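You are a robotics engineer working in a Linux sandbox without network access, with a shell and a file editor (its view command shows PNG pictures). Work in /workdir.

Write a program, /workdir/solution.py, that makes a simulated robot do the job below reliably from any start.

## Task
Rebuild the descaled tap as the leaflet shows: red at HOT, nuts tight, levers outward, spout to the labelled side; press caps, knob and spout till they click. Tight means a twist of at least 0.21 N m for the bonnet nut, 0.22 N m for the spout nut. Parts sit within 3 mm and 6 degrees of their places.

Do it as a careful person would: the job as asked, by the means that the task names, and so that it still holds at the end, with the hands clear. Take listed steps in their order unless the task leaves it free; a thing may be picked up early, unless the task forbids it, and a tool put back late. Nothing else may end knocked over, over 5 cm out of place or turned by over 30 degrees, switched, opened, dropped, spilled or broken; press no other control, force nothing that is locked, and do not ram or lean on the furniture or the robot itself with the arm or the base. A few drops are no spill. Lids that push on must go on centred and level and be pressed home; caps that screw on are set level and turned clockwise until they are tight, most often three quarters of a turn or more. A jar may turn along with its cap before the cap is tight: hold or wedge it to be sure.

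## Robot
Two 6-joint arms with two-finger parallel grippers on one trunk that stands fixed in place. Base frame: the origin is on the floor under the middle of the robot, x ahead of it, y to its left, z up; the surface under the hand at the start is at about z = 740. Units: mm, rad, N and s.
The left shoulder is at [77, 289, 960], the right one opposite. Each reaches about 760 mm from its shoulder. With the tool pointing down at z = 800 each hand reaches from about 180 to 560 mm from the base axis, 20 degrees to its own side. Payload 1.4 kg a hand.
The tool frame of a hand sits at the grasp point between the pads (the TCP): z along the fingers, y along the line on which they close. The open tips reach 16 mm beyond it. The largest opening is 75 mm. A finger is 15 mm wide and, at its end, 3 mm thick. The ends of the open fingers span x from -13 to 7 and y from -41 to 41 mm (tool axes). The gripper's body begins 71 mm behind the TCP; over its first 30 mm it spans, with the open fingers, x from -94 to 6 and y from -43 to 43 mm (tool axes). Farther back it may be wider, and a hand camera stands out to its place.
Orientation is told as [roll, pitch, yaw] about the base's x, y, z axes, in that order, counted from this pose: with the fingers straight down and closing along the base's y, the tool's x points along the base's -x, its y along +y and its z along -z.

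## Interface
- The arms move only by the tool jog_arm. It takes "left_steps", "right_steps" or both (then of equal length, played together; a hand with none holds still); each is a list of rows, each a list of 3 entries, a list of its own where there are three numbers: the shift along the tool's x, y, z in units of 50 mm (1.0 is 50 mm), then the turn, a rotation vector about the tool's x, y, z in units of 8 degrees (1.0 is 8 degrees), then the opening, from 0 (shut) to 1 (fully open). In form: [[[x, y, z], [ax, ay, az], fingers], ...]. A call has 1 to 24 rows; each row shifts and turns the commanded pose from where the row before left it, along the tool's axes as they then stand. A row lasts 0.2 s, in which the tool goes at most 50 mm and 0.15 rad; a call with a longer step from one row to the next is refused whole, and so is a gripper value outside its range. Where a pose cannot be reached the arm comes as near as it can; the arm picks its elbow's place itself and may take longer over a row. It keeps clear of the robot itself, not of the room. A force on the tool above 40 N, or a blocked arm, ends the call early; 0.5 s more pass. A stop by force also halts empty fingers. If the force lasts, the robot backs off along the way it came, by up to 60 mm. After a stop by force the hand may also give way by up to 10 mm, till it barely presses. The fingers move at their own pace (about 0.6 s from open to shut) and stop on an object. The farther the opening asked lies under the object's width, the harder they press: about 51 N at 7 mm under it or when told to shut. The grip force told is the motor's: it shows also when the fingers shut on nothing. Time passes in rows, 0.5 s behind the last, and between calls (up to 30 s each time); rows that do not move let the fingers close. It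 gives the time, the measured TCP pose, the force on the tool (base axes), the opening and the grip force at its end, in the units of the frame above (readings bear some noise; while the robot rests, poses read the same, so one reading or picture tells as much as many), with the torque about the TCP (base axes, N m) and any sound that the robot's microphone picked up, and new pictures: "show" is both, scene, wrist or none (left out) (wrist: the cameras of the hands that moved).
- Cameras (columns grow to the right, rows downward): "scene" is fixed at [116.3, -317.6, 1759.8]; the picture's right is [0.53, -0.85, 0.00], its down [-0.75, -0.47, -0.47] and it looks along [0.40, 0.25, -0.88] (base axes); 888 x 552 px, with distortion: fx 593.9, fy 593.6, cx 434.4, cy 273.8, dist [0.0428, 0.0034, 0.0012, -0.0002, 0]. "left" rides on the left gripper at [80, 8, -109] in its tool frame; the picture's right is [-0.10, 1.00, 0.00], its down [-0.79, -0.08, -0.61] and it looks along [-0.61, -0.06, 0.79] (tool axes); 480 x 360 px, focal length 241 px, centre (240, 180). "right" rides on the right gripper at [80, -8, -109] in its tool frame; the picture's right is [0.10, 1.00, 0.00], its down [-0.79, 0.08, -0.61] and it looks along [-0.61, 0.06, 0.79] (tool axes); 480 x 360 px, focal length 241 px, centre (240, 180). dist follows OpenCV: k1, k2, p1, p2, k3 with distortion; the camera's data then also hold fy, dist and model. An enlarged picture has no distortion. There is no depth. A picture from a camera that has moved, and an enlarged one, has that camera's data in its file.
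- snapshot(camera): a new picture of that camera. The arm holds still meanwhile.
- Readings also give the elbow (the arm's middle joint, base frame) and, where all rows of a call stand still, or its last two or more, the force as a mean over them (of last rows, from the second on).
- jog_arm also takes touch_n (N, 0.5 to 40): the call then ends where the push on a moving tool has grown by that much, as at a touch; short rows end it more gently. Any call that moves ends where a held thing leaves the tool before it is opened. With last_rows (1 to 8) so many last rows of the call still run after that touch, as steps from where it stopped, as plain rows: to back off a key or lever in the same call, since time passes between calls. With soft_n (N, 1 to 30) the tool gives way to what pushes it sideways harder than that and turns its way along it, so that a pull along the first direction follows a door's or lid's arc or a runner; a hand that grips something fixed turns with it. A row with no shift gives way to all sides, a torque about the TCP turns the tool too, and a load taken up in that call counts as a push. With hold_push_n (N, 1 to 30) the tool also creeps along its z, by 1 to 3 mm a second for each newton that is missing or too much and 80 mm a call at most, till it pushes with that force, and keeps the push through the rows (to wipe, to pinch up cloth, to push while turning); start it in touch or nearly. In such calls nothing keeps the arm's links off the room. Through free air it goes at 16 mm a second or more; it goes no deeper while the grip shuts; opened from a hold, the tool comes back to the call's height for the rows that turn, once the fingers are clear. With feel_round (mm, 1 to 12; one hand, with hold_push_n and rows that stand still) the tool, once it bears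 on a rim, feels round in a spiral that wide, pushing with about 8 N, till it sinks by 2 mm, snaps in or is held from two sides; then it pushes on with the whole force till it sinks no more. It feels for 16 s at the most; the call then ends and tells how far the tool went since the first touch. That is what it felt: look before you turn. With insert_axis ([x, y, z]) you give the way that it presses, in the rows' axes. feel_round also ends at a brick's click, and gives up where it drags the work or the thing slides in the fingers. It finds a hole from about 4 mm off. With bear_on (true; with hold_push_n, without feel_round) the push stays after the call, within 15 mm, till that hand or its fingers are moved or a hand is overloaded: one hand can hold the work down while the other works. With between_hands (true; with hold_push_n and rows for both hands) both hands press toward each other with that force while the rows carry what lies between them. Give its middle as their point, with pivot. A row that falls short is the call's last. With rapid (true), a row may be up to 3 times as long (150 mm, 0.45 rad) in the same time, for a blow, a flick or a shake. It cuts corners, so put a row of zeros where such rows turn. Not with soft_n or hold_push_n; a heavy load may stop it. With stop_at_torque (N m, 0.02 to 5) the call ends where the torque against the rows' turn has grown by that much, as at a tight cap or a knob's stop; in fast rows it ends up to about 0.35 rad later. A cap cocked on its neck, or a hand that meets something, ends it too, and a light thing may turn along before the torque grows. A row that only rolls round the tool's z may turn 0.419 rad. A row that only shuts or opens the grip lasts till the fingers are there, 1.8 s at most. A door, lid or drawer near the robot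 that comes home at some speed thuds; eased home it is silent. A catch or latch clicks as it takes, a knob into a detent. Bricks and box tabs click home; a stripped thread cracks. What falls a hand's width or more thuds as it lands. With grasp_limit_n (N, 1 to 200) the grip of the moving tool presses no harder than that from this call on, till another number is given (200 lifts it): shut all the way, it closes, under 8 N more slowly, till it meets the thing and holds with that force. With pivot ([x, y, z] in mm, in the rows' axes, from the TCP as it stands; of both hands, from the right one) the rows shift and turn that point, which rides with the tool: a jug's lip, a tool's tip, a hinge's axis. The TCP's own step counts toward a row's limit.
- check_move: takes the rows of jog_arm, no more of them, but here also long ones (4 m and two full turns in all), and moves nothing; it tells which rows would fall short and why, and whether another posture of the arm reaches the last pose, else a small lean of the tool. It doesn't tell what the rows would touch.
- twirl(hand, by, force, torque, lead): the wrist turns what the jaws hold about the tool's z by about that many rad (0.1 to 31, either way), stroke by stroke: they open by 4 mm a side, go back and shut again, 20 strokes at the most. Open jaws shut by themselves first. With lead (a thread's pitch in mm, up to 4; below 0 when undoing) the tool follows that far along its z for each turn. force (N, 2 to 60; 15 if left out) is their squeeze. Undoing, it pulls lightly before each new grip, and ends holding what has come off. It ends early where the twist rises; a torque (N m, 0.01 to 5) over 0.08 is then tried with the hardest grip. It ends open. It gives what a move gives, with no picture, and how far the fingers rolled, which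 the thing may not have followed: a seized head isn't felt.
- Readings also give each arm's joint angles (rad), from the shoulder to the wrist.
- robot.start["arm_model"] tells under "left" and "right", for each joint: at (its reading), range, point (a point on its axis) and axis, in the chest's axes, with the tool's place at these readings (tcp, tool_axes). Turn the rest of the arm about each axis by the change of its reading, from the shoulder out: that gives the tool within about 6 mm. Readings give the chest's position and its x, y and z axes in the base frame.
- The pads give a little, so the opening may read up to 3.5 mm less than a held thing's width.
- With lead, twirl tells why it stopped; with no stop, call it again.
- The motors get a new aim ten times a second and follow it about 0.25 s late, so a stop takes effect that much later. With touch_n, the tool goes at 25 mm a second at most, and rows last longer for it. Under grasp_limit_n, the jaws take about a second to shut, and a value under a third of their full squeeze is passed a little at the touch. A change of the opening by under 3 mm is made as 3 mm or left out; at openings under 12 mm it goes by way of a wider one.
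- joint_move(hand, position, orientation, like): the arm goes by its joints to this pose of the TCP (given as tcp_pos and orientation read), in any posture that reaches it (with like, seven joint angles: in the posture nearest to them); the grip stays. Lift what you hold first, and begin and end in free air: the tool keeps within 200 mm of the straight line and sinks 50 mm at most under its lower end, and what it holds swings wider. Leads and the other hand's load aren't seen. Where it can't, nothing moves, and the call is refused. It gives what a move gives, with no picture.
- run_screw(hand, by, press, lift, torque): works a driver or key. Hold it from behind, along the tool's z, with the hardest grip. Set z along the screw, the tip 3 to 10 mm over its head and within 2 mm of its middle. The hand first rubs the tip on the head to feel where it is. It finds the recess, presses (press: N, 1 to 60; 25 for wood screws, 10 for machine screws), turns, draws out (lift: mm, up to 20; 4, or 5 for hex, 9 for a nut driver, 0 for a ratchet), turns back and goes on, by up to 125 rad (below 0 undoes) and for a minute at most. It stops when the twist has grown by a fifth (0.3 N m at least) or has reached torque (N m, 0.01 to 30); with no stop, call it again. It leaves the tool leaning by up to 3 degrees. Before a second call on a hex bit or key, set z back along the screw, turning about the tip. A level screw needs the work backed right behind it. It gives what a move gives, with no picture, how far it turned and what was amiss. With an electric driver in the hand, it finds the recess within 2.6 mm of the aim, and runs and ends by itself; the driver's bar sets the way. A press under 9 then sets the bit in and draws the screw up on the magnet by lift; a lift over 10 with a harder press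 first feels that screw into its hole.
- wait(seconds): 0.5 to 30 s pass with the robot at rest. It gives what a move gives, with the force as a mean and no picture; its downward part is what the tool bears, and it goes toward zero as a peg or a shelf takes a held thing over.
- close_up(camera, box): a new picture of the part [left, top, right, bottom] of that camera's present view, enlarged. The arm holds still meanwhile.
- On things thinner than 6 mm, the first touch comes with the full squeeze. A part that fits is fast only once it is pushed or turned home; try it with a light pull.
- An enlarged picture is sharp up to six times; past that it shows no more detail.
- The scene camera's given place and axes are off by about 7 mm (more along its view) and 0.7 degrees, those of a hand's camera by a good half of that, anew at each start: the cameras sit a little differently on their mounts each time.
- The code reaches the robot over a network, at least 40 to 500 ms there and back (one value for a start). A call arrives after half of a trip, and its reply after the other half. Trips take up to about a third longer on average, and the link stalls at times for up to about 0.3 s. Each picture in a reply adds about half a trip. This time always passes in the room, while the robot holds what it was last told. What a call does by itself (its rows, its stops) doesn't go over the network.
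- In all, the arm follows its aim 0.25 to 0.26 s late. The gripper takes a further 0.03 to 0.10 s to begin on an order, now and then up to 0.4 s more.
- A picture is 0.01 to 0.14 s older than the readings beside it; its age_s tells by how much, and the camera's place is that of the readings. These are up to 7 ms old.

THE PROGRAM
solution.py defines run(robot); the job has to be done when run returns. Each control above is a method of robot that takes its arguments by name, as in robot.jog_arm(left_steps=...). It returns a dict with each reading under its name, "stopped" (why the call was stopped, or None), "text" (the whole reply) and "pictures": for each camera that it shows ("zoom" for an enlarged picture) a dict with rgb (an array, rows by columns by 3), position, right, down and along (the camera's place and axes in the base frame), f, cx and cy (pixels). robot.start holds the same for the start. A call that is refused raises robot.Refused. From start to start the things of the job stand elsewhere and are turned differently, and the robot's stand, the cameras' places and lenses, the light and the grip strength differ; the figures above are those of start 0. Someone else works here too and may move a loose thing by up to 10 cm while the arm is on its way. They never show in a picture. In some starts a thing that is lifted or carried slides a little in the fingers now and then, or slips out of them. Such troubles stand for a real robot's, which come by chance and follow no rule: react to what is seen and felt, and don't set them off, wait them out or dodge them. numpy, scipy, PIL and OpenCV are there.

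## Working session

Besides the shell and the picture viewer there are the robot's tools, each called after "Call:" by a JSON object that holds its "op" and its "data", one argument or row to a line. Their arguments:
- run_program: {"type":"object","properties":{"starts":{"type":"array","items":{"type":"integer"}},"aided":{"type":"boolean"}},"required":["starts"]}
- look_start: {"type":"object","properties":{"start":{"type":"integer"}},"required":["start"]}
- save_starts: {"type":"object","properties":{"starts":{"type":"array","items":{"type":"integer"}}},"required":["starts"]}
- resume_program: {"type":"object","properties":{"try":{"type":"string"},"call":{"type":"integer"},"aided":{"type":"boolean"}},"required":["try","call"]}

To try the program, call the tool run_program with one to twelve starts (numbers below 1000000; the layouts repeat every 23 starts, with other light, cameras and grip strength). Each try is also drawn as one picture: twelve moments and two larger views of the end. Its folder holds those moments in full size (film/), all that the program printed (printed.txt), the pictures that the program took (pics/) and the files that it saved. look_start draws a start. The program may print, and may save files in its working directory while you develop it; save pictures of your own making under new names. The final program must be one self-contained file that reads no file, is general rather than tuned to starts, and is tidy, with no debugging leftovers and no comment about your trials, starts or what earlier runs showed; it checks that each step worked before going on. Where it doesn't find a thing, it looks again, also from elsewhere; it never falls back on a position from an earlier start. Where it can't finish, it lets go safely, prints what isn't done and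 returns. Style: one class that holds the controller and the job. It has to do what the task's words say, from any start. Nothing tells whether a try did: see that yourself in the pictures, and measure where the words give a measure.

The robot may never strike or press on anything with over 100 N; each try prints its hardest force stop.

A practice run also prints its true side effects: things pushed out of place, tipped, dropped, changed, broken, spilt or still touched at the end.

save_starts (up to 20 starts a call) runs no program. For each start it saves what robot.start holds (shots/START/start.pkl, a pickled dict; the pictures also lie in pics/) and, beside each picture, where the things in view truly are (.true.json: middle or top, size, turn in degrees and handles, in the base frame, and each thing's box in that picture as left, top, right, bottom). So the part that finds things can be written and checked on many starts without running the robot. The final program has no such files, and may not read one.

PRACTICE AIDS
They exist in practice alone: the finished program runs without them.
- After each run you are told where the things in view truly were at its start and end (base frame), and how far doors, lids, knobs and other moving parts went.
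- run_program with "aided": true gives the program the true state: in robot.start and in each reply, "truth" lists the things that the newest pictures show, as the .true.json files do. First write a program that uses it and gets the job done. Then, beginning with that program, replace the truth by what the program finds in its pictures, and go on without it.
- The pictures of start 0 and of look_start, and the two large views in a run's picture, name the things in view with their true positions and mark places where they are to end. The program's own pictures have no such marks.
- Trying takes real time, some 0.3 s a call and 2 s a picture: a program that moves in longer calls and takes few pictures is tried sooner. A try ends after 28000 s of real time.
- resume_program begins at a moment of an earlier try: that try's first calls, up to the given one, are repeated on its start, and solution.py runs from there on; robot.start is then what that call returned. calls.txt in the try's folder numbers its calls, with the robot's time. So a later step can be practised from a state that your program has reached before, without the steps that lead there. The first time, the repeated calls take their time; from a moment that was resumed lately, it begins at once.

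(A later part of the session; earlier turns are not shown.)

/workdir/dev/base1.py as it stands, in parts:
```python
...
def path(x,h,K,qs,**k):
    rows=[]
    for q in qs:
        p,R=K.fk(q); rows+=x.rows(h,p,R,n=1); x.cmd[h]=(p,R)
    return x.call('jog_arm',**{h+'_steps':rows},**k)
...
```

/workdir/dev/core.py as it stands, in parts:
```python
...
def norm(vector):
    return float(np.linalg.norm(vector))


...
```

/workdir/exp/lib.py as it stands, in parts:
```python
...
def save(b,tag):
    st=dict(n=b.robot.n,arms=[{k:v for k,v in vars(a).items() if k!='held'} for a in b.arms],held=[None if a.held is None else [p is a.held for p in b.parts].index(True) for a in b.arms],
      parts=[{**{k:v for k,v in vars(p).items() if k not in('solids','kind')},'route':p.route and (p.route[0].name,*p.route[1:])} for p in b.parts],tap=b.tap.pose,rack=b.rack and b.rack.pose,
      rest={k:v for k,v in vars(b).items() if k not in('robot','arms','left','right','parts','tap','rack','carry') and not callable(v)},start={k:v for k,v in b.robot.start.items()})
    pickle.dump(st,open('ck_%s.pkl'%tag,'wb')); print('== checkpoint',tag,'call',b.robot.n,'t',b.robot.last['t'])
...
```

```bash
cd /workdir && python3 dev/ver.py 069 2>&1 | tail -40; cat dev/mk.sh
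```

```text
start12 ['spout nut unseen', 'blue index cap unseen', 'rod knob unseen', 'swan neck spout unseen'] 15:snap 16:snap 18:snap 19:snap 0.56/0.11(20) 0.52/0.09(19) 0.74/0.09(20) Fmax 33
start144 ['spout nut unseen', 'rod knob unseen', 'swan neck spout unseen'] 15:snap 16:snap 18:snap 19:snap 0.53/0.10(21) 0.59/0.08(20) 0.71/0.08(22) Fmax 26
start145 ['spout nut unseen', 'blue index cap unseen', 'rod knob unseen', 'swan neck spout unseen'] 15:snap 16:snap 18:snap 19:snap 0.59/0.10(20) 0.50/0.07(21) 0.65/0.08(21) Fmax 24
start149 ['spout nut unseen', 'blue index cap unseen', 'rod knob unseen', 'swan neck spout unseen'] 15:snap 16:snap 18:snap 19:snap 0.56/0.11(20) 0.64/0.07(21) 0.53/0.10(20) Fmax 28
start161 ['spout nut unseen', 'rod knob unseen', 'swan neck spout unseen'] 15:snap 16:snap 18:snap 19:snap 0.57/0.09(20) 0.53/0.07(21) 0.58/0.09(36) Fmax 20
start162 ['spout nut unseen', 'rod knob unseen', 'swan neck spout unseen'] 15:snap 16:snap 18:snap 19:snap 0.64/0.08(23) 0.49/0.08(18) 0.56/0.07(21) Fmax 31
start163 ['spout nut unseen', 'rod knob unseen', 'swan neck spout unseen'] 15:snap 16:snap 18:snap 19:snap 0.53/0.10(21) 0.53/0.08(20) 0.49/0.08(19) Fmax 27
start164 ['spout nut unseen', 'blue index cap unseen', 'rod knob unseen', 'swan neck spout unseen'] 15:snap 16:snap 18:snap 19:snap 0.57/0.08(20) 0.65/0.08(20) 0.66/0.10(20) Fmax 32
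start165 ['spout nut unseen', 'rod knob unseen', 'swan neck spout unseen'] 15:snap 16:snap 18:snap 19:snap 0.61/0.08(20) 0.57/0.06(20) 0.51/0.08(19) Fmax 21
start166 ['spout nut unseen', 'rod knob unseen', 'swan neck spout unseen'] 15:snap 16:snap 18:snap 19:snap 0.54/0.08(19) 0.63/0.05(21) 0.61/0.11(21) Fmax 33
start169 ['spout nut unseen', 'blue index cap unseen', 'rod knob unseen', 'swan neck spout unseen'] 15:snap 16:snap 18:snap 19:snap 0.53/0.08(19) 0.57/0.07(20) 0.48/0.06(19) Fmax 33
start171 ['spout nut unseen', 'rod knob unseen', 'swan neck spout unseen'] 15:snap 16:snap 18:snap 19:snap 0.58/0.09(20) 0.51/0.08(21) 0.74/0.08(22) Fmax 19
#!/bin/bash
# usage: mk.sh experiment.py   (no argument: final program)
cd /workdir
cat src/*.py > dev/core.py
if [ -n "$1" ]; then cat dev/core.py dev/harness.py "$@" > solution.py; else grep -v '# DEV$' dev/core.py > solution.py; fi
python3 -m py_compile solution.py
```

```bash
cd /workdir && cp -r src /tmp/src_069 && dev/mk.sh && wc solution.py && awk 'length>120' solution.py | wc -l; grep -nE 'DEV|pickle|open\(|truth|imwrite|np\.save|np\.load|trial|start [0-9]' solution.py; python3 -m pyflakes solution.py 2>&1 | head; grep -n '^class \|^def ' solution.py | head -100
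```

```text
  2340  15568 126298 solution.py
0
430:        trial = placed(body.solids, frame(body.pose[:3, 3], turn(vector) @ body.pose[:3, :3]))
431:        sights = [(view, outline(view, [trial], others, -60)[::2]) for view in views]
435:            best = total.max() - 0.25 * count, total.max() / count, grid[total.argmax()] @ trial.pose
python3.13: No module named pyflakes
31:def turn(vector):
35:def frame(position=(0, 0, 0), rotation=np.eye(3)):
41:def inverse(pose):
45:def apply(pose, points):
49:def shifted(pose, by):
53:def shifts(*ranges):
63:def both_ways(direction, reach, step):
67:def motion(step, pivot):
72:def difference(start, end):
76:def leaning(tilt, yaw):
81:def spin(angle, point=np.zeros(3)):
86:def lean_of(pose):
90:def resting(place, yaw=0.0, tipped=0, height=0.0):
95:def tipping(pose):
100:def bearing(vector):
104:def wrap(angle, period=2 * np.pi):
108:def unit(vectors):
112:def best_first(entries):
117:def norm(vector):
124:def segment(start, end, spacing=2.0):
131:def circle(radius, z):
138:def thinned(points):
142:def lathe(profile, pose=np.eye(4), sides=0, rims=None, bends=()):
194:def rod(start, end, radius):
201:def block(low, high, lines=()):
211:def board(x, y, z, rounding):
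222:def squashed(solid, ratio):
230:def placed(solids, pose=np.eye(4)):
235:def skin(body):
239:def finger_thickness(z):
243:def fingers(width):
254:def gripper_gap(points, narrow, wide):
269:def fingertips(width):
279:def hidden(points, eye, bodies):
299:def project(view, points):
304:def in_picture(view, pixels, margin=3):
308:def pixels_per_mm(view, point):
312:def normals(view, edges):
317:def move_edges(pose, edges):
321:def outline(view, bodies, others=(), margin=3):
333:def edge_maps(view, blur):
346:def rate(view, edges, motions, blur):
356:def colour_at(view, points):
363:def warmth(view, points):
368:def tint(view, body, others):
376:def nearest_edges(view, pixels, normal, reach):
393:def align(sights, pivot, spread, reaches, start=np.eye(4)):
425:def search(views, body, grid, turns, blur, others=()):
439:def refine(views, body, pivot, spread, others=()):
448:def level_grid(reach, step):
460:def tap_solids():
474:def rack_solids():
481:def spout_solids():
523:def kind(hold, width, squeeze, gates, seat, sights, period=0, headings=(), tilts=range(8, 57, 6), entry=7.0, play=0.6,
619:class Setback(Exception):
623:class TapBuilder:
2339:def run(robot):
```

Call:
{"op": "run_program", "data": {
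  "starts": [14,15,16,17,18,19]
}}

```text
start 14: the program ran to its end; ended at 3351 s after 1885 calls; force stops 0; side effects: none; picture: runs/070_start14/film.png
truly, at the start (base frame, mm): trim ring middle [377.0, -172.0, 744.0], turned -90.0 degrees; trim ring middle [390.0, -251.0, 744.0], turned -116.0 degrees; trim ring middle [377.0, -382.0, 744.0], turned -95.0 degrees; seat washer middle [509.0, 158.0, 745.0], turned -125.0 degrees; red cartridge middle [585.0, 220.0, 791.0], turned -90.0 degrees; valve bell middle [474.0, -306.0, 761.0], turned -107.0 degrees; tap lever middle [622.0, -264.0, 746.0], turned -73.0 degrees; seat washer middle [393.0, 203.0, 745.0], turned -62.0 degrees; blue cartridge middle [585.0, 275.0, 791.0], turned -90.0 degrees; valve bell middle [456.0, -386.0, 761.0], turned -87.0 degrees; tap lever middle [636.0, -364.0, 746.0], turned -126.0 degrees; spout seal middle [365.0, 99.0, 745.0], turned -80.0 degrees; lift rod middle [585.0, 165.0, 785.0], turned -90.0 degrees; bonnet nut middle [457.0, 188.0, 747.0], turned -74.0 degrees; red index cap middle [535.0, -384.0, 746.0], turned -110.0 degrees; bonnet nut middle [491.0, 286.0, 747.0], turned -59.0 degrees
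truly, at the end (base frame, mm): trim ring middle [520.0, -25.0, 794.0], turned -55.0 degrees; trim ring middle [520.0, -100.0, 794.0], turned -115.0 degrees; trim ring middle [519.0, -176.0, 794.0], turned -66.0 degrees; valve bell middle [519.0, -176.0, 819.0], turned -90.0 degrees; tap lever middle [519.0, 2.0, 846.0], turned 91.0 degrees; valve bell middle [519.0, -24.0, 819.0], turned -48.0 degrees; tap lever middle [520.0, -203.0, 846.0], turned -89.0 degrees; lift rod middle [553.0, -100.0, 835.0], turned -99.0 degrees; red index cap middle [520.0, -24.0, 860.0], turned -73.0 degrees; blue index cap middle [520.0, -176.0, 860.0], turned -96.0 degrees; spout nut middle [520.0, -100.0, 818.0], turned -60.0 degrees; swan neck spout middle [473.0, -100.0, 894.0], turned -90.0 degrees; rod knob middle [553.0, -100.0, 882.0], turned -71.0 degrees
washer: the fingers missed it
The tap is rebuilt.

start 15: the program ran to its end; ended at 3096 s after 1685 calls; force stops 0; side effects: none; picture: runs/070_start15/film.png
truly, at the start (base frame, mm): trim ring middle [375.0, -256.0, 744.0], turned -69.0 degrees; trim ring middle [379.0, -340.0, 744.0], turned -96.0 degrees; trim ring middle [464.0, -440.0, 744.0], turned -96.0 degrees; seat washer middle [379.0, 160.0, 745.0], turned -104.0 degrees; red cartridge middle [585.0, 220.0, 791.0], turned -90.0 degrees; valve bell middle [460.0, -289.0, 761.0], turned -98.0 degrees; tap lever middle [620.0, -296.0, 746.0], turned -57.0 degrees; seat washer middle [425.0, 254.0, 745.0], turned -101.0 degrees; blue cartridge middle [585.0, 275.0, 791.0], turned -90.0 degrees; valve bell middle [472.0, -365.0, 761.0], turned -80.0 degrees; tap lever middle [597.0, -422.0, 746.0], turned -86.0 degrees; spout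 seal middle [414.0, 87.0, 745.0], turned -73.0 degrees; lift rod middle [585.0, 165.0, 785.0], turned -90.0 degrees; bonnet nut middle [460.0, 184.0, 747.0], turned -118.0 degrees; red index cap middle [541.0, -394.0, 746.0], turned -115.0 degrees; bonnet nut middle [483.0, 280.0, 747.0], turned -75.0 degrees
truly, at the end (base frame, mm): trim ring middle [520.0, -25.0, 794.0], turned -46.0 degrees; trim ring middle [520.0, -100.0, 794.0], turned -95.0 degrees; trim ring middle [520.0, -176.0, 794.0], turned -79.0 degrees; valve bell middle [519.0, -24.0, 819.0], turned -65.0 degrees; tap lever middle [520.0, 2.0, 846.0], turned 90.0 degrees; valve bell middle [520.0, -176.0, 819.0], turned -56.0 degrees; tap lever middle [521.0, -203.0, 846.0], turned -88.0 degrees; lift rod middle [553.0, -100.0, 835.0], turned -100.0 degrees; red index cap middle [520.0, -24.0, 860.0], turned -74.0 degrees; blue index cap middle [520.0, -176.0, 860.0], turned -62.0 degrees; spout nut middle [520.0, -100.0, 818.0], turned 3.0 degrees; swan neck spout middle [473.0, -101.0, 894.0], turned -90.0 degrees; rod knob middle [553.0, -100.0, 882.0], turned -49.0 degrees
washer: it is not where it was
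bonnet nut: it is not where it was
The tap is rebuilt.

start 16: the program ran to its end; ended at 3656 s after 2061 calls; force stops 0; side effects: none; picture: runs/070_start16/film.png
truly, at the start (base frame, mm): trim ring middle [391.0, -175.0, 744.0], turned -106.0 degrees; trim ring middle [368.0, -329.0, 744.0], turned -97.0 degrees; trim ring middle [372.0, -447.0, 744.0], turned -98.0 degrees; seat washer middle [368.0, 61.0, 745.0], turned -123.0 degrees; red cartridge middle [585.0, 220.0, 791.0], turned -90.0 degrees; valve bell middle [454.0, -319.0, 761.0], turned -93.0 degrees; tap lever middle [596.0, -290.0, 746.0], turned -71.0 degrees; seat washer middle [422.0, 171.0, 745.0], turned -104.0 degrees; blue cartridge middle [585.0, 275.0, 791.0], turned -90.0 degrees; valve bell middle [484.0, -433.0, 761.0], turned -80.0 degrees; tap lever middle [634.0, -403.0, 746.0], turned -135.0 degrees; spout seal middle [434.0, 56.0, 745.0], turned -98.0 degrees; lift rod middle [585.0, 165.0, 785.0], turned -90.0 degrees; bonnet nut middle [493.0, 171.0, 747.0], turned -127.0 degrees; red index cap middle [416.0, -249.0, 746.0], turned -94.0 degrees; bonnet nut middle [412.0, 252.0, 747.0], turned -91.0 degrees
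truly, at the end (base frame, mm): trim ring middle [520.0, -24.0, 794.0], turned -70.0 degrees; trim ring middle [520.0, -176.0, 794.0], turned -78.0 degrees; trim ring middle [520.0, -101.0, 794.0], turned -80.0 degrees; valve bell middle [520.0, -24.0, 819.0], turned -59.0 degrees; tap lever middle [519.0, -202.0, 846.0], turned -91.0 degrees; valve bell middle [519.0, -176.0, 819.0], turned -46.0 degrees; tap lever middle [520.0, 2.0, 846.0], turned 89.0 degrees; spout seal middle [520.0, -100.0, 811.0], turned -109.0 degrees; lift rod middle [553.0, -100.0, 835.0], turned -87.0 degrees; red index cap middle [520.0, -24.0, 860.0], turned -71.0 degrees; blue index cap middle [520.0, -176.0, 860.0], turned -106.0 degrees; spout nut middle [520.0, -100.0, 818.0], turned -54.0 degrees; swan neck spout middle [473.0, -100.0, 894.0], turned -90.0 degrees; rod knob middle [553.0, -100.0, 882.0], turned -34.0 degrees
seal: it does not go home
lever: it is not where it was
cap: it is not where it was
The tap is rebuilt.

start 17: the program ran to its end; ended at 3026 s after 1718 calls; force stops 0; side effects: none; picture: runs/070_start17/film.png
truly, at the start (base frame, mm): trim ring middle [380.0, -260.0, 744.0], turned -70.0 degrees; trim ring middle [371.0, -350.0, 744.0], turned -78.0 degrees; trim ring middle [411.0, -480.0, 744.0], turned -75.0 degrees; seat washer middle [448.0, 190.0, 745.0], turned -66.0 degrees; red cartridge middle [585.0, 220.0, 791.0], turned -90.0 degrees; valve bell middle [478.0, -289.0, 761.0], turned -112.0 degrees; tap lever middle [631.0, -323.0, 746.0], turned -115.0 degrees; seat washer middle [387.0, 98.0, 745.0], turned -115.0 degrees; blue cartridge middle [585.0, 275.0, 791.0], turned -90.0 degrees; valve bell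 middle [468.0, -383.0, 761.0], turned -87.0 degrees; tap lever middle [624.0, -425.0, 746.0], turned -79.0 degrees; spout seal middle [388.0, 5.0, 745.0], turned -62.0 degrees; lift rod middle [585.0, 165.0, 785.0], turned -90.0 degrees; bonnet nut middle [511.0, 213.0, 747.0], turned -86.0 degrees; red index cap middle [538.0, -360.0, 746.0], turned -80.0 degrees; bonnet nut middle [428.0, 242.0, 747.0], turned -67.0 degrees
truly, at the end (base frame, mm): trim ring middle [519.0, -101.0, 794.0], turned -82.0 degrees; trim ring middle [520.0, -25.0, 794.0], turned -38.0 degrees; trim ring middle [520.0, -176.0, 794.0], turned -32.0 degrees; valve bell middle [519.0, -176.0, 819.0], turned -95.0 degrees; tap lever middle [521.0, -202.0, 846.0], turned -88.0 degrees; valve bell middle [519.0, -24.0, 819.0], turned -42.0 degrees; tap lever middle [519.0, 2.0, 846.0], turned 90.0 degrees; spout seal middle [520.0, -100.0, 811.0], turned -79.0 degrees; lift rod middle [553.0, -100.0, 835.0], turned -101.0 degrees; red index cap middle [520.0, -24.0, 860.0], turned -40.0 degrees; blue index cap middle [520.0, -176.0, 860.0], turned -17.0 degrees; spout nut middle [520.0, -100.0, 818.0], turned -45.0 degrees; swan neck spout middle [473.0, -101.0, 894.0], turned -89.0 degrees; rod knob middle [553.0, -100.0, 882.0], turned -33.0 degrees
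The tap is rebuilt.

start 18: the program ran to its end; ended at 3223 s after 1693 calls; force stops 0; side effects: none; picture: runs/070_start18/film.png
truly, at the start (base frame, mm): trim ring middle [385.0, -173.0, 744.0], turned -88.0 degrees; trim ring middle [383.0, -321.0, 744.0], turned -73.0 degrees; trim ring middle [418.0, -473.0, 744.0], turned -69.0 degrees; seat washer middle [363.0, 70.0, 745.0], turned -115.0 degrees; red cartridge middle [585.0, 220.0, 791.0], turned -90.0 degrees; valve bell middle [463.0, -324.0, 761.0], turned -94.0 degrees; tap lever middle [637.0, -199.0, 746.0], turned -80.0 degrees; seat washer middle [467.0, 251.0, 745.0], turned -103.0 degrees; blue cartridge middle [585.0, 275.0, 791.0], turned -90.0 degrees; valve bell middle [461.0, -393.0, 761.0], turned -93.0 degrees; tap lever middle [583.0, -312.0, 746.0], turned -104.0 degrees; spout seal middle [437.0, 117.0, 745.0], turned -96.0 degrees; lift rod middle [585.0, 165.0, 785.0], turned -90.0 degrees; bonnet nut middle [518.0, 172.0, 747.0], turned -68.0 degrees; red index cap middle [443.0, -270.0, 746.0], turned -123.0 degrees; bonnet nut middle [442.0, 178.0, 747.0], turned -77.0 degrees
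truly, at the end (base frame, mm): trim ring middle [521.0, -24.0, 794.0], turned -41.0 degrees; trim ring middle [520.0, -176.0, 794.0], turned -53.0 degrees; trim ring middle [520.0, -100.0, 794.0], turned -53.0 degrees; valve bell middle [519.0, -176.0, 819.0], turned -73.0 degrees; tap lever middle [520.0, 2.0, 846.0], turned 90.0 degrees; valve bell middle [520.0, -25.0, 819.0], turned -19.0 degrees; tap lever middle [519.0, -202.0, 846.0], turned -90.0 degrees; spout seal middle [520.0, -101.0, 811.0], turned -121.0 degrees; lift rod middle [553.0, -100.0, 835.0], turned -101.0 degrees; red index cap middle [520.0, -24.0, 860.0], turned -98.0 degrees; blue index cap middle [520.0, -176.0, 860.0], turned -77.0 degrees; spout nut middle [520.0, -100.0, 818.0], turned -27.0 degrees; swan neck spout middle [473.0, -101.0, 894.0], turned -89.0 degrees; rod knob middle [553.0, -100.0, 882.0], turned -59.0 degrees
The tap is rebuilt.

start 19: the program ran to its end; ended at 3180 s after 1766 calls; force stops 0; side effects: none; picture: runs/070_start19/film.png
truly, at the start (base frame, mm): trim ring middle [405.0, -171.0, 744.0], turned -94.0 degrees; trim ring middle [410.0, -292.0, 744.0], turned -80.0 degrees; trim ring middle [411.0, -399.0, 744.0], turned -75.0 degrees; seat washer middle [449.0, 198.0, 745.0], turned -87.0 degrees; red cartridge middle [585.0, 220.0, 791.0], turned -90.0 degrees; valve bell middle [481.0, -326.0, 761.0], turned -87.0 degrees; tap lever middle [620.0, -211.0, 746.0], turned -100.0 degrees; seat washer middle [395.0, 246.0, 745.0], turned -127.0 degrees; blue cartridge middle [585.0, 275.0, 791.0], turned -90.0 degrees; valve bell middle [483.0, -394.0, 761.0], turned -91.0 degrees; tap lever middle [594.0, -325.0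, 746.0], turned -99.0 degrees; spout seal middle [359.0, 14.0, 745.0], turned -73.0 degrees; lift rod middle [585.0, 165.0, 785.0], turned -90.0 degrees; bonnet nut middle [492.0, 156.0, 747.0], turned -84.0 degrees; red index cap middle [410.0, -233.0, 746.0], turned -65.0 degrees; bonnet nut middle [513.0, 209.0, 747.0], turned -86.0 degrees
truly, at the end (base frame, mm): trim ring middle [521.0, -24.0, 794.0], turned -63.0 degrees; trim ring middle [519.0, -176.0, 794.0], turned -66.0 degrees; trim ring middle [520.0, -100.0, 794.0], turned -35.0 degrees; valve bell middle [520.0, -24.0, 819.0], turned -49.0 degrees; tap lever middle [520.0, 3.0, 846.0], turned 89.0 degrees; valve bell middle [519.0, -175.0, 819.0], turned -65.0 degrees; tap lever middle [519.0, -202.0, 846.0], turned -91.0 degrees; lift rod middle [553.0, -100.0, 835.0], turned -85.0 degrees; red index cap middle [520.0, -24.0, 860.0], turned -44.0 degrees; blue index cap middle [520.0, -176.0, 860.0], turned -66.0 degrees; spout nut middle [520.0, -100.0, 818.0], turned -17.0 degrees; swan neck spout middle [473.0, -100.0, 894.0], turned -90.0 degrees; rod knob middle [553.0, -100.0, 882.0], turned -44.0 degrees
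The tap is rebuilt.
```

View /workdir/runs/070_start14/film.png

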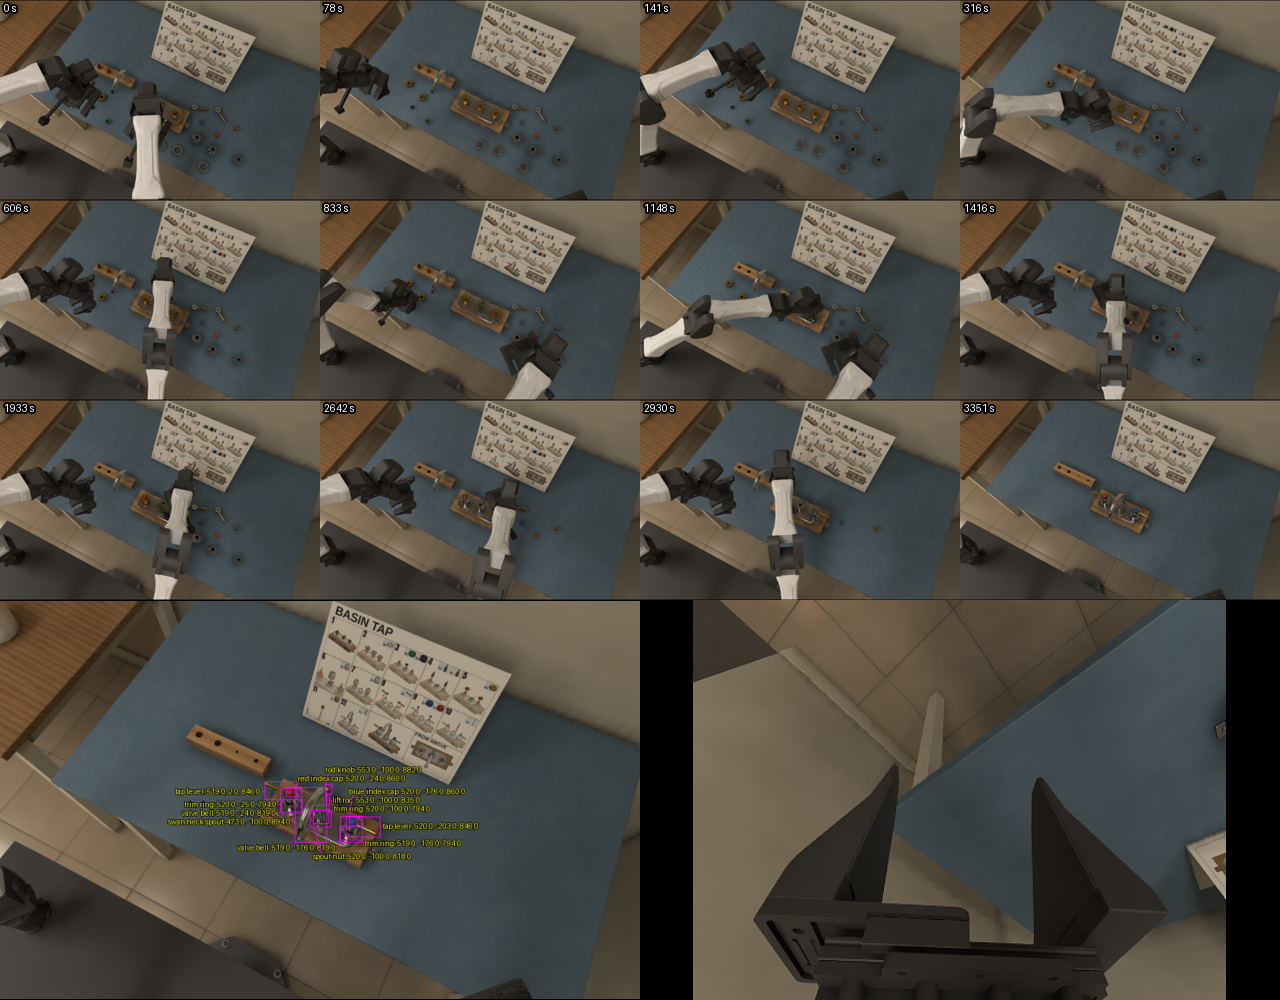

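```bash
cd /workdir && ls runs/070_start14 runs/070_start14/film | head -40; ls runs/070_start14/pics | wc -l; head -c 1500 runs/070_start14/calls.txt; cat dev/ver.py; df -h /workdir | tail -1
```

```text
runs/070_start14:
calls.txt
film
film.png
pics
printed.txt
solution.py

runs/070_start14/film:
00_0s.png
01_78s.png
02_141s.png
03_316s.png
04_606s.png
05_833s.png
06_1148s.png
07_1416s.png
08_1933s.png
09_2642s.png
10_2930s.png
11_3351s.png
1188
1 0.8 s joint_move
2 4.7 s jog_arm
3 8.4 s jog_arm
4 9.2 s joint_move
5 13.1 s jog_arm
6 16.8 s jog_arm
7 16.9 s snapshot
8 21.9 s close_up
9 25.7 s jog_arm
10 29.1 s jog_arm
11 29.3 s snapshot
12 34.4 s jog_arm
13 34.5 s snapshot
14 39.1 s jog_arm
15 42.5 s jog_arm
16 42.6 s snapshot
17 46.8 s jog_arm
18 50.9 s jog_arm
19 55.1 s jog_arm
20 59.1 s jog_arm
21 59.4 s snapshot
22 64.8 s jog_arm
23 65.0 s snapshot
24 69.1 s jog_arm
25 72.5 s jog_arm
26 72.6 s snapshot
27 78.0 s jog_arm
28 78.2 s snapshot
29 82.0 s close_up
30 84.7 s jog_arm
31 84.9 s close_up
32 85.1 s close_up
33 85.3 s close_up
34 87.6 s close_up
35 87.8 s close_up
36 93.3 s jog_arm
37 93.4 s close_up
38 99.9 s jog_arm
39 100.0 s close_up
40 107.7 s jog_arm
41 107.8 s close_up
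42 113.3 s jog_arm
43 113.4 s close_up
44 121.0 s jog_arm
45 121.1 s close_up
46 128.2 s jog_arm
47 128.3 s close_up
48 134.6 s jog_arm
49 134.7 s close_up
50 141.5 s jog_arm
51 141.6 s close_up
52 148.0 s jog_arm
53 148.1 s close_up
54 154.3 s jog_arm
55 157.9 s jog_arm
56 161.7 s jog_arm
57 165.1 s jog_arm
58 165.2 s close_up
59 170.4 s jog_arm
60 170.5 s close_up
61 176.7 s jog_arm
62 176.9 s close_up
63 182.6 s jog_arm
64 182.7 s close_up
65 189.4 s jog_arm
66 189.6 s close_up
67 197.0 s jog_arm
68 197.2 s close_up
69 203.0 s jog_arm
70 203.1 s close_up
71 210.9 s jog_arm
72 211.0 s close_up
73 218.1 s jog_arm
74 218.2 s close_up
75 224.7 s jog_arm
76 224.8 s close_up
77 232.0 s jog_arm
78 232.2 s close_up
79 239.8 s jog_arm
80 239.9 import pickle,glob,sys,re,numpy as np
WANT={'trim ring':[(520,y,794) for y in(-24,-100,-176)],'seat washer':[(520,y,801) for y in(-24,-176)],'spout seal':[(520,-100,811)],'red cartridge':[(520,-24,833)],'blue cartridge':[(520,-176,833)],
'bonnet nut':[(520,y,821) for y in(-24,-176)],'spout nut':[(520,-100,818)],'valve bell':[(520,y,819) for y in(-24,-176)],'tap lever':[(520,2,846),(520,-202,846)],'red index cap':[(520,-24,860)],'blue index cap':[(520,-176,860)],
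'lift rod':[(553,-100,835)],'rod knob':[(553,-100,882)],'swan neck spout':[(473,-100,894)]}
for r in sorted(glob.glob('/workdir/runs/'+sys.argv[1]+'*'),key=lambda r:int(r.split('start')[1])):
    L=pickle.load(open(r+'/log.pkl','rb'))['log']; T=open(r+'/trace.txt').read(); last={}
    for e in L:
        for x in e['reply'].get('truth') or []:
            for w in WANT.get(x['name'],[]):
                if np.linalg.norm(np.array(x['centre'][:2])-w[:2])<30 and x['centre'][2]>780: last[x['name'],w]=x
    bad=[]
    if last:
      for k,ws in WANT.items():
        for w in ws:
            x=last.get((k,w))
            if not x: bad.append(k+' unseen'); continue
            d=np.array(x['centre'])-w
            if np.linalg.norm(d)>1.8 or x['tilt']>2: bad.append('%s %s t%d'%(k,d.astype(int).tolist(),x['tilt']))
    sounds=[]; marks=[(int(n),t) for t,n in re.findall(r'== checkpoint (\d+) call (\d+)',T)]
    for e in L:
        for s in re.findall('heard: (.*)',e['reply'].get('text','')):
            step=next((t for n,t in marks if n>=e['n']),'?'); sounds.append('%s:%s'%(step,s[:14]))
    tq=[]
    for blk in re.split(r'\n## ',T):
        tw=[float(x) for x in re.findall(r'twist -?\d+ -?\d+ (-?[\d.]+)',blk)]
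        if 'nut' in blk[:12] and len(tw)>3: tq.append('%.2f/%.2f(%d)'%(tw[-1],np.median(tw[:5]),len(tw)))
    f=max(np.linalg.norm(e['reply'][h+'_contact_force']) for e in L for h in('left','right') if h+'_contact_force' in e['reply'])
    print(r.split('_')[1],bad,' '.join(sounds),' '.join(tq),'Fmax %.0f'%f)
/dev/vda        252G   12G   70G  15% /
```

```bash
cd /workdir && ls runs/070_start14/pics | head -8; cat runs/070_start14/pics/$(ls runs/070_start14/pics | grep json | sed -n 100p); cat dev/pics.py; cat src/r_job.py
```

```text
000_left.json
000_left.png
000_right.json
000_right.png
000_scene.json
000_scene.png
009_scene.json
009_scene.png
{"position": [439.9, -170.8, 912.1], "right": [-0.7033, 0.7109, -0.0018], "down": [0.4402, 0.4375, 0.7841], "along": [0.5581, 0.5507, -0.6207], "f": 696.5, "cx": 248.7, "cy": 214.7, "age_s": 0.04}import sys,glob,os
from PIL import Image,ImageDraw
# usage: pics.py RUN lo hi [step] [size]  (picture numbers)
run,lo,hi=sys.argv[1],int(sys.argv[2]),int(sys.argv[3]); st=int(sys.argv[4]) if len(sys.argv)>4 else 1; S=int(sys.argv[5]) if len(sys.argv)>5 else 260
fs=[f for f in sorted(glob.glob('/workdir/runs/%s/pics/*.png'%run),key=lambda f:int(os.path.basename(f).split('_')[0])) if lo<=int(os.path.basename(f).split('_')[0])<=hi][::st]
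C=1380//S; R=-(-len(fs)//C); M=Image.new('RGB',(C*S,R*S*3//4))
for i,f in enumerate(fs):
    im=Image.open(f).convert('RGB'); im.thumbnail((S,S)); im=im.rotate(180).point(lambda v:min(255,int(255*(v/255)**.7))); ImageDraw.Draw(im).text((3,3),os.path.basename(f)[:-4],fill='yellow'); M.paste(im,((i%C)*S,(i//C)*S*3//4))
M.save('/workdir/m1.png'); print(len(fs))

    # --------------------------------------------------------------------------------------------------------- the job

    def prepare(self):
        self.find_tap()
        for arm in self.right, self.left:
            self.calibrate_from_above(arm)
        self.hot_side = 1 if self.hot_side >= 0 else -1
        self.find_lost()
        for arm in self.left, self.right:
            self.calibrate_close_by(arm)
        save(self, 'cal')  # DEV

    def seat(self, name, post):
        side = post * self.hot_side
        place = [GUIDE if name in ('rod', 'knob') else 0, side * SIDE_POST, KINDS[name].seat]
        return self.tap.pose @ frame(place, turn((np.pi if name == 'spout' else side * np.pi / 2) * UP))

    def choose(self, name, colour, seat):
        """Of the loose parts of a kind, the one that is easiest to take to a seat; None if none can be found."""
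        parts = [part for part in self.parts if (part.name, part.colour) == (name, colour)]
        if not any(part.state == 'loose' for part in parts):
            self.find_lost()
        parts = [part for part in parts if part.state == 'loose']
        if not parts:
            return None
        seating = self.grips(parts[0], seat, True)

        def effort(part):
            return np.inf if tipping(part.pose) else self.best_carry(self.grips(part, part.pose), seating)[0]

        chosen = min(parts, key=lambda part: (effort(part), part.pose[0, 3]))
        chosen.seat = seat
        return chosen

    def best_grip(self, part, pose):
        """The arm and the tool's pose that are best for working on a part on its post."""
        grips = self.grips(part, pose, True)
        if not grips:
            raise Setback('no grip reaches it')
        return min(grips.values(), key=lambda grip: grip[0])[1:]

    def fetch(self, part):
        """Gets a part into a hand with a grip that suits its seat, by way of stops on the table if need be."""
        for _ in range(6):
            if part.state == 'lost':
                raise Setback('it cannot be found')
            if part.state == 'loose':
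                taking, route = self.plan(part)
                if not route:
                    self.drag(part)
                    continue
                print('##', part.name, route[0].name, 'relay' if route[2] is not None else '', 'tipped', tipping(part.pose), part.tried[-1], 'yaw', round(bearing(taking[:3, 1]) / DEG - 90), round(bearing(route[1][:3, 1]) / DEG - 90), 'call', self.robot.n)  # DEV
                self.grasp(route[0], part, taking)
                part.route, part.on_post, part.jammed = route, False, False
                self.take_up(route[0])
            arm, leaving, stop = part.route
            if stop is None:
                return
            self.put_down(arm, stop, leaving)
            part.tried = []
        raise Setback('no grip reaches it')

    def regrasp(self, part):
        """Takes hold of a part again that stands on its post."""
        arm, grip = self.best_grip(part, part.pose)
        slack = wrap(bearing(grip[:3, 1]) - bearing(part.pose[:3, 0]), STROKE) if part.name == 'bonnet nut' else 0
        self.grasp(arm, part, spin(-(slack % STROKE), part.pose[:3, 3]) @ grip)
        part.route, part.jammed = (arm, grip, None), False
        self.stand_by(self.other(arm))

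    def unhook(self, part):
        """Takes a part that hangs askew on its post back to the table."""
        grips = self.turning_grips(part, part.pose)
        if not grips:
            raise Setback('no grip reaches it')
        _, arm, grip = min(grips.values(), key=lambda grip: grip[0])
        self.grasp(arm, part, grip)
        part.on_post = False
        self.lift(arm)
        self.check_grip(arm)
        self.set_aside(arm)

    def mount(self, part):
        """Takes a part on from wherever it is to its seat."""
        seat, nut = part.seat, 'nut' in part.name
        if part.on_post and self.is_hooked(part):
            self.unhook(part)
        if part.on_post and (part.name == 'spout' or not (nut or part.jammed)):
            return self.see_home(part.route[0], part)
        if part.on_post and (self.clicked or self.height(part) < (3.5 if nut else 1.8)):
            self.regrasp(part)
        else:
            self.fetch(part)
        arm, grip, _ = part.route
        if not part.on_post:
            try:
                self.insert(arm, grip)
            finally:
                part.seat = seat
        if nut:
            if self.height(part) > 12:
                self.lower(arm, 7)
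            if self.sight_held(arm, 7) > 3.5:
                self.dip(arm, self.height(part) - 3)
                if self.sight_held(arm, 7) > 11:
                    raise Setback('it does not reach the thread')
            self.screw(arm, grip)
        else:
            if part.name not in SOFT and not self.clicked:
                self.bring_home(arm)
            self.let_go(arm, part.pose)
        save(self, 'h%d' % self.robot.n)  # DEV
        self.see_home(arm, part)

    def set_aside(self, arm):
        """Stands the held part on a free spot."""
        part = arm.held
        part.pose = self.tool(arm) @ part.grip
        spot = self.free_spots(part)[0][0]
        self.put_down(arm, resting(spot), shifted(self.tool(arm), spot - part.pose[:3, 3]))

    def recover(self, part, afresh):
        """After a setback, gets the hands clear and finds out where the part is.  Afresh, it is not kept in hand, and
        if it was never taken up, it is looked for anew."""
        if afresh and part.state == 'loose' and not part.on_post:
            part.state = 'lost'
        for arm in self.arms:
            arm.in_step = False
            if arm.held and not self.is_gripping(arm, arm.held):
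                part.pose, part.solids = self.tool(arm) @ part.grip, SHAPES[part.name]
                part.state, arm.held = 'lost', None
            if arm.held and part.on_post:
                self.let_go(arm, self.tool(arm) @ part.grip)
            elif arm.post is None:
                if not arm.held:
                    self.set_fingers(arm, max(arm.width, part.kind.opening))
                clear = shifted(self.tool(arm), 40 * UP if arm.held else self.way_out(part, self.tool(arm)))
                self.move(arm, self.raised(arm, clear, 0), 6)
            if arm.held and afresh and part.name not in ('rod', 'spout'):
                self.set_aside(arm)
        last = part.pose[:3, 3]
        if part.state != 'held' and part.route and norm((last - part.seat[:3, 3])[:2]) < 30:
            for arm in sorted(self.arms, key=lambda arm: arm.post is not None):
                self.stand_by(arm)
            part.pose = part.seat
            part.on_post = (self.sight_placed(self.right, part, 60)
                            or part.name == 'washer' and self.sight_washer(self.right, part))
            part.state = 'loose' if part.on_post else 'lost'
        if part.state == 'lost':
            part.on_post, part.pose = False, frame(last)
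            self.find_lost(last)
            if norm(part.pose[:3, 3] - last) > 15:
                part.tried = []

    def fit(self, name, colour, post):
        """Does one step of the leaflet."""
        part, self.clicked = None, False
        if name == 'spout':
            self.parts[-1].state = 'lost'
        for attempt in range(ATTEMPTS):
            try:
                if part:
                    self.recover(part, attempt % 2 == 0)
                if not part or not (part.state == 'held' or part.on_post):
                    part = self.choose(name, colour, self.seat(name, post))
                if not part:
                    break
                self.mount(part)
            except Setback as setback:
                print(f'{name}: {setback}')
                save(self, 'f%d' % self.robot.n)  # DEV
                continue
            part.state = 'fitted'
            if name not in (*HANDLES, 'rod', 'spout'):
                part.pose = part.seat
            return
        raise Setback(f'the {name} could not be fitted')

    def withdraw(self, arm):
        """Leaves what a hand still holds on its post or on the table, and takes the hand away."""
        arm.in_step, part = False, arm.held
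        if part and (part.on_post or not self.is_gripping(arm, part)):
            self.let_go(arm, self.tool(arm) @ part.grip)
        elif part:
            self.set_aside(arm)
        elif arm.post is None:
            self.set_fingers(arm, min(arm.width + 16, 75))
        self.park(arm)

    def run(self):
        steps, askew = list(STEPS), []
        try:
            self.prepare()
            while steps:
                self.fit(*steps[0])
                steps.pop(0)
                askew = self.straighten()
                save(self, str(len(STEPS) - len(steps) - 1))  # DEV
        except Setback as setback:
            print(f'Stopped: {setback}.')
        for arm in sorted(self.arms, key=lambda arm: arm.post is not None):
            try:
                self.withdraw(arm)
            except Setback as setback:
                print(f'The {arm.name} hand could not be taken away: {setback}.')
        undone = [f'fit the {colour} {name}' if colour else f'fit a {name}' for name, colour, _ in steps]
        undone += [f'straighten a {name}' for name in askew]
        print('Not done: ' + ', '.join(undone) + '.' if undone else 'The tap is rebuilt.')
```

```bash
cd /workdir && cat > dev/seats.py <<'E'
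import sys,glob,os,json,numpy as np
from PIL import Image,ImageDraw
# usage: seats.py RUN [n]: last picture of each visit to the tap
run=sys.argv[1]; n=int(sys.argv[2]) if len(sys.argv)>2 else 15; S=276
fs=sorted(glob.glob('/workdir/runs/%s/pics/*.json'%run),key=lambda f:int(os.path.basename(f).split('_')[0]))
rows=[]
for f in fs:
    j=json.load(open(f)); p=np.array(j['position'])
    if p[2]>1500: continue
    a=np.array(j['along']); r=np.array(j['right']); d=np.array(j['down']); w,h=Image.open(f[:-4]+'png').size
    ray=a+r*(w/2-j['cx'])/j['f']+d*(h/2-j['cy'])/j['f']; ray/=np.linalg.norm(ray)
    best=min((np.linalg.norm(np.cross(np.array([520,y,z])-p,ray)),y) for y in(-24,-100,-176) for z in(795,810,825,840,855))
    near=np.linalg.norm(p[:2]-[520,best[1]])<170 and p[2]<1000
    rows.append((f,best[0]<16 and near,best[1]))
out=[];cnt=0
for i,(f,at,y) in enumerate(rows):
    cnt=cnt+1 if at else 0
    if at and cnt>=3 and not any(r[1] for r in rows[i+1:i+3]) and int(os.path.basename(f).split('_')[0])>150: out.append((f,y))
out=out[:n]
C=5; R=-(-len(out)//C); M=Image.new('RGB',(C*S,R*S*3//4))
for i,(f,y) in enumerate(out):
    im=Image.open(f[:-4]+'png').convert('RGB'); im.thumbnail((S,S)); im=im.rotate(180).point(lambda v:min(255,int(255*(v/255)**.7))); ImageDraw.Draw(im).text((3,3),'%s y%d'%(os.path.basename(f)[:-5],y),fill='yellow'); M.paste(im,((i%C)*S,(i//C)*S*3//4))
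M.save('/workdir/m_%s.png'%run.split('start')[1]); print(len(out))
E
for s in 14 15 16 17 18 19; do python3 dev/seats.py 070_start$s 15; done
```

```text
1
1
2
1
1
1
```

View /workdir/m_14.png

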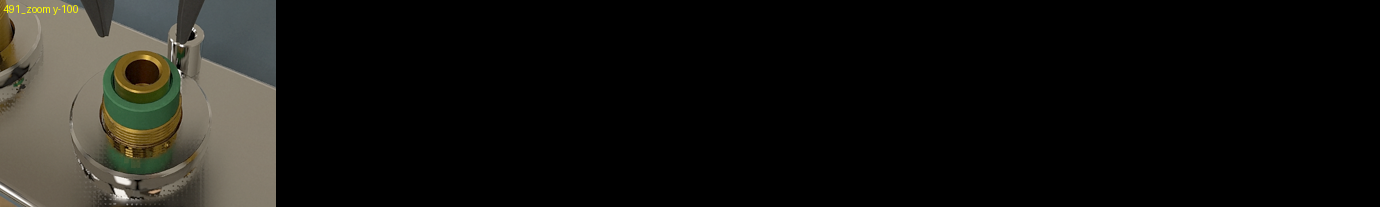

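```bash
cd /workdir && ls runs/070_start14/pics | grep png | sort -n | tail -3; sed -i 's/and int(os.path.basename(f).split(._.)\[0\])>150/and int(os.path.basename(f).split("_")[0])>60/' dev/seats.py && python3 - <<'E'
import sys,glob,os,json,numpy as np
from PIL import Image
fs=sorted(glob.glob('/workdir/runs/070_start14/pics/*.json'),key=lambda f:int(os.path.basename(f).split('_')[0]))
s=''
for f in fs:
    j=json.load(open(f)); p=np.array(j['position'])
    if p[2]>1500: s+='S'; continue
    a=np.array(j['along']); r=np.array(j['right']); d=np.array(j['down']); w,h=Image.open(f[:-4]+'png').size
    ray=a+r*(w/2-j['cx'])/j['f']+d*(h/2-j['cy'])/j['f']; ray/=np.linalg.norm(ray)
    best=min((np.linalg.norm(np.cross(np.array([520,y,z])-p,ray)),y) for y in(-24,-100,-176) for z in(795,810,825,840,855))
    s+={-24:'H',-100:'M',-176:'C'}[best[1]] if best[0]<16 else '.'
print(s)
E
```

```text
1952_zoom.png
1953_zoom.png
1954_zoom.png
.S.SSMM.MM...............................M.MMM....HHHHHHHHHHHH...MMMMMMMMMMMM...CCCCCCCCCCCCCC...MMMMMMMMMMMMMMMMMMMMMMMMMMMMMMMMMMMMMMMMMMMMMMMMMMMMMMMMMMMMMMMMMMMMMMMMMMMMMM......HHHHHHH......CCCCCCC...HHHHHHHHHHHHHHHHHH...CCCCCCCCCCCCCCCCCCCCCCCCCCCC....HHHHHHHHHHHHHHHHHHHHHHHHHHH........CCCCCCCCCCCCCCCCCCCCCCCCCC...MMMMMMMMMMMMMMMMMMMMMMMMMM......H.HHHHHHHHHHHHHHHHHHH.........CCCCCCCCCCCCCCCCCC...C.CCCCCCCCCCCCCC................HHHHHH.HCC.....HHHHHHHHHHHHHHHHHH.HCC.....CCCCCCCCCCCCCCCC.HCC........................HCC.....M..................HCC..........M.M.M.M.M.M.M.M.......M.M..HCC..
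```

```bash
cd /workdir && sed -i 's/best\[0\]<16 and near/best[0]<16/' dev/seats.py && for s in 14 15 16 17 18 19; do python3 dev/seats.py 070_start$s 15; done; grep -n "int(os" dev/seats.py
```

```text
15
13
13
15
15
15
5:fs=sorted(glob.glob('/workdir/runs/%s/pics/*.json'%run),key=lambda f:int(os.path.basename(f).split('_')[0]))
18:    if at and cnt>=3 and not any(r[1] for r in rows[i+1:i+3]) and int(os.path.basename(f).split("_")[0])>60: out.append((f,y))
```

```bash
cd /workdir && python3 - <<'E'
from PIL import Image
for name,ss in (('m1',(14,15)),('m2',(16,17)),('m3',(18,19))):
    ims=[Image.open(f'm_{s}.png') for s in ss]
    M=Image.new('RGB',(ims[0].width,sum(i.height for i in ims)+8),'white'); y=0
    for i in ims: M.paste(i,(0,y)); y+=i.height+8
    M.save(name+'.png')
E
```

```text
(no output)
```

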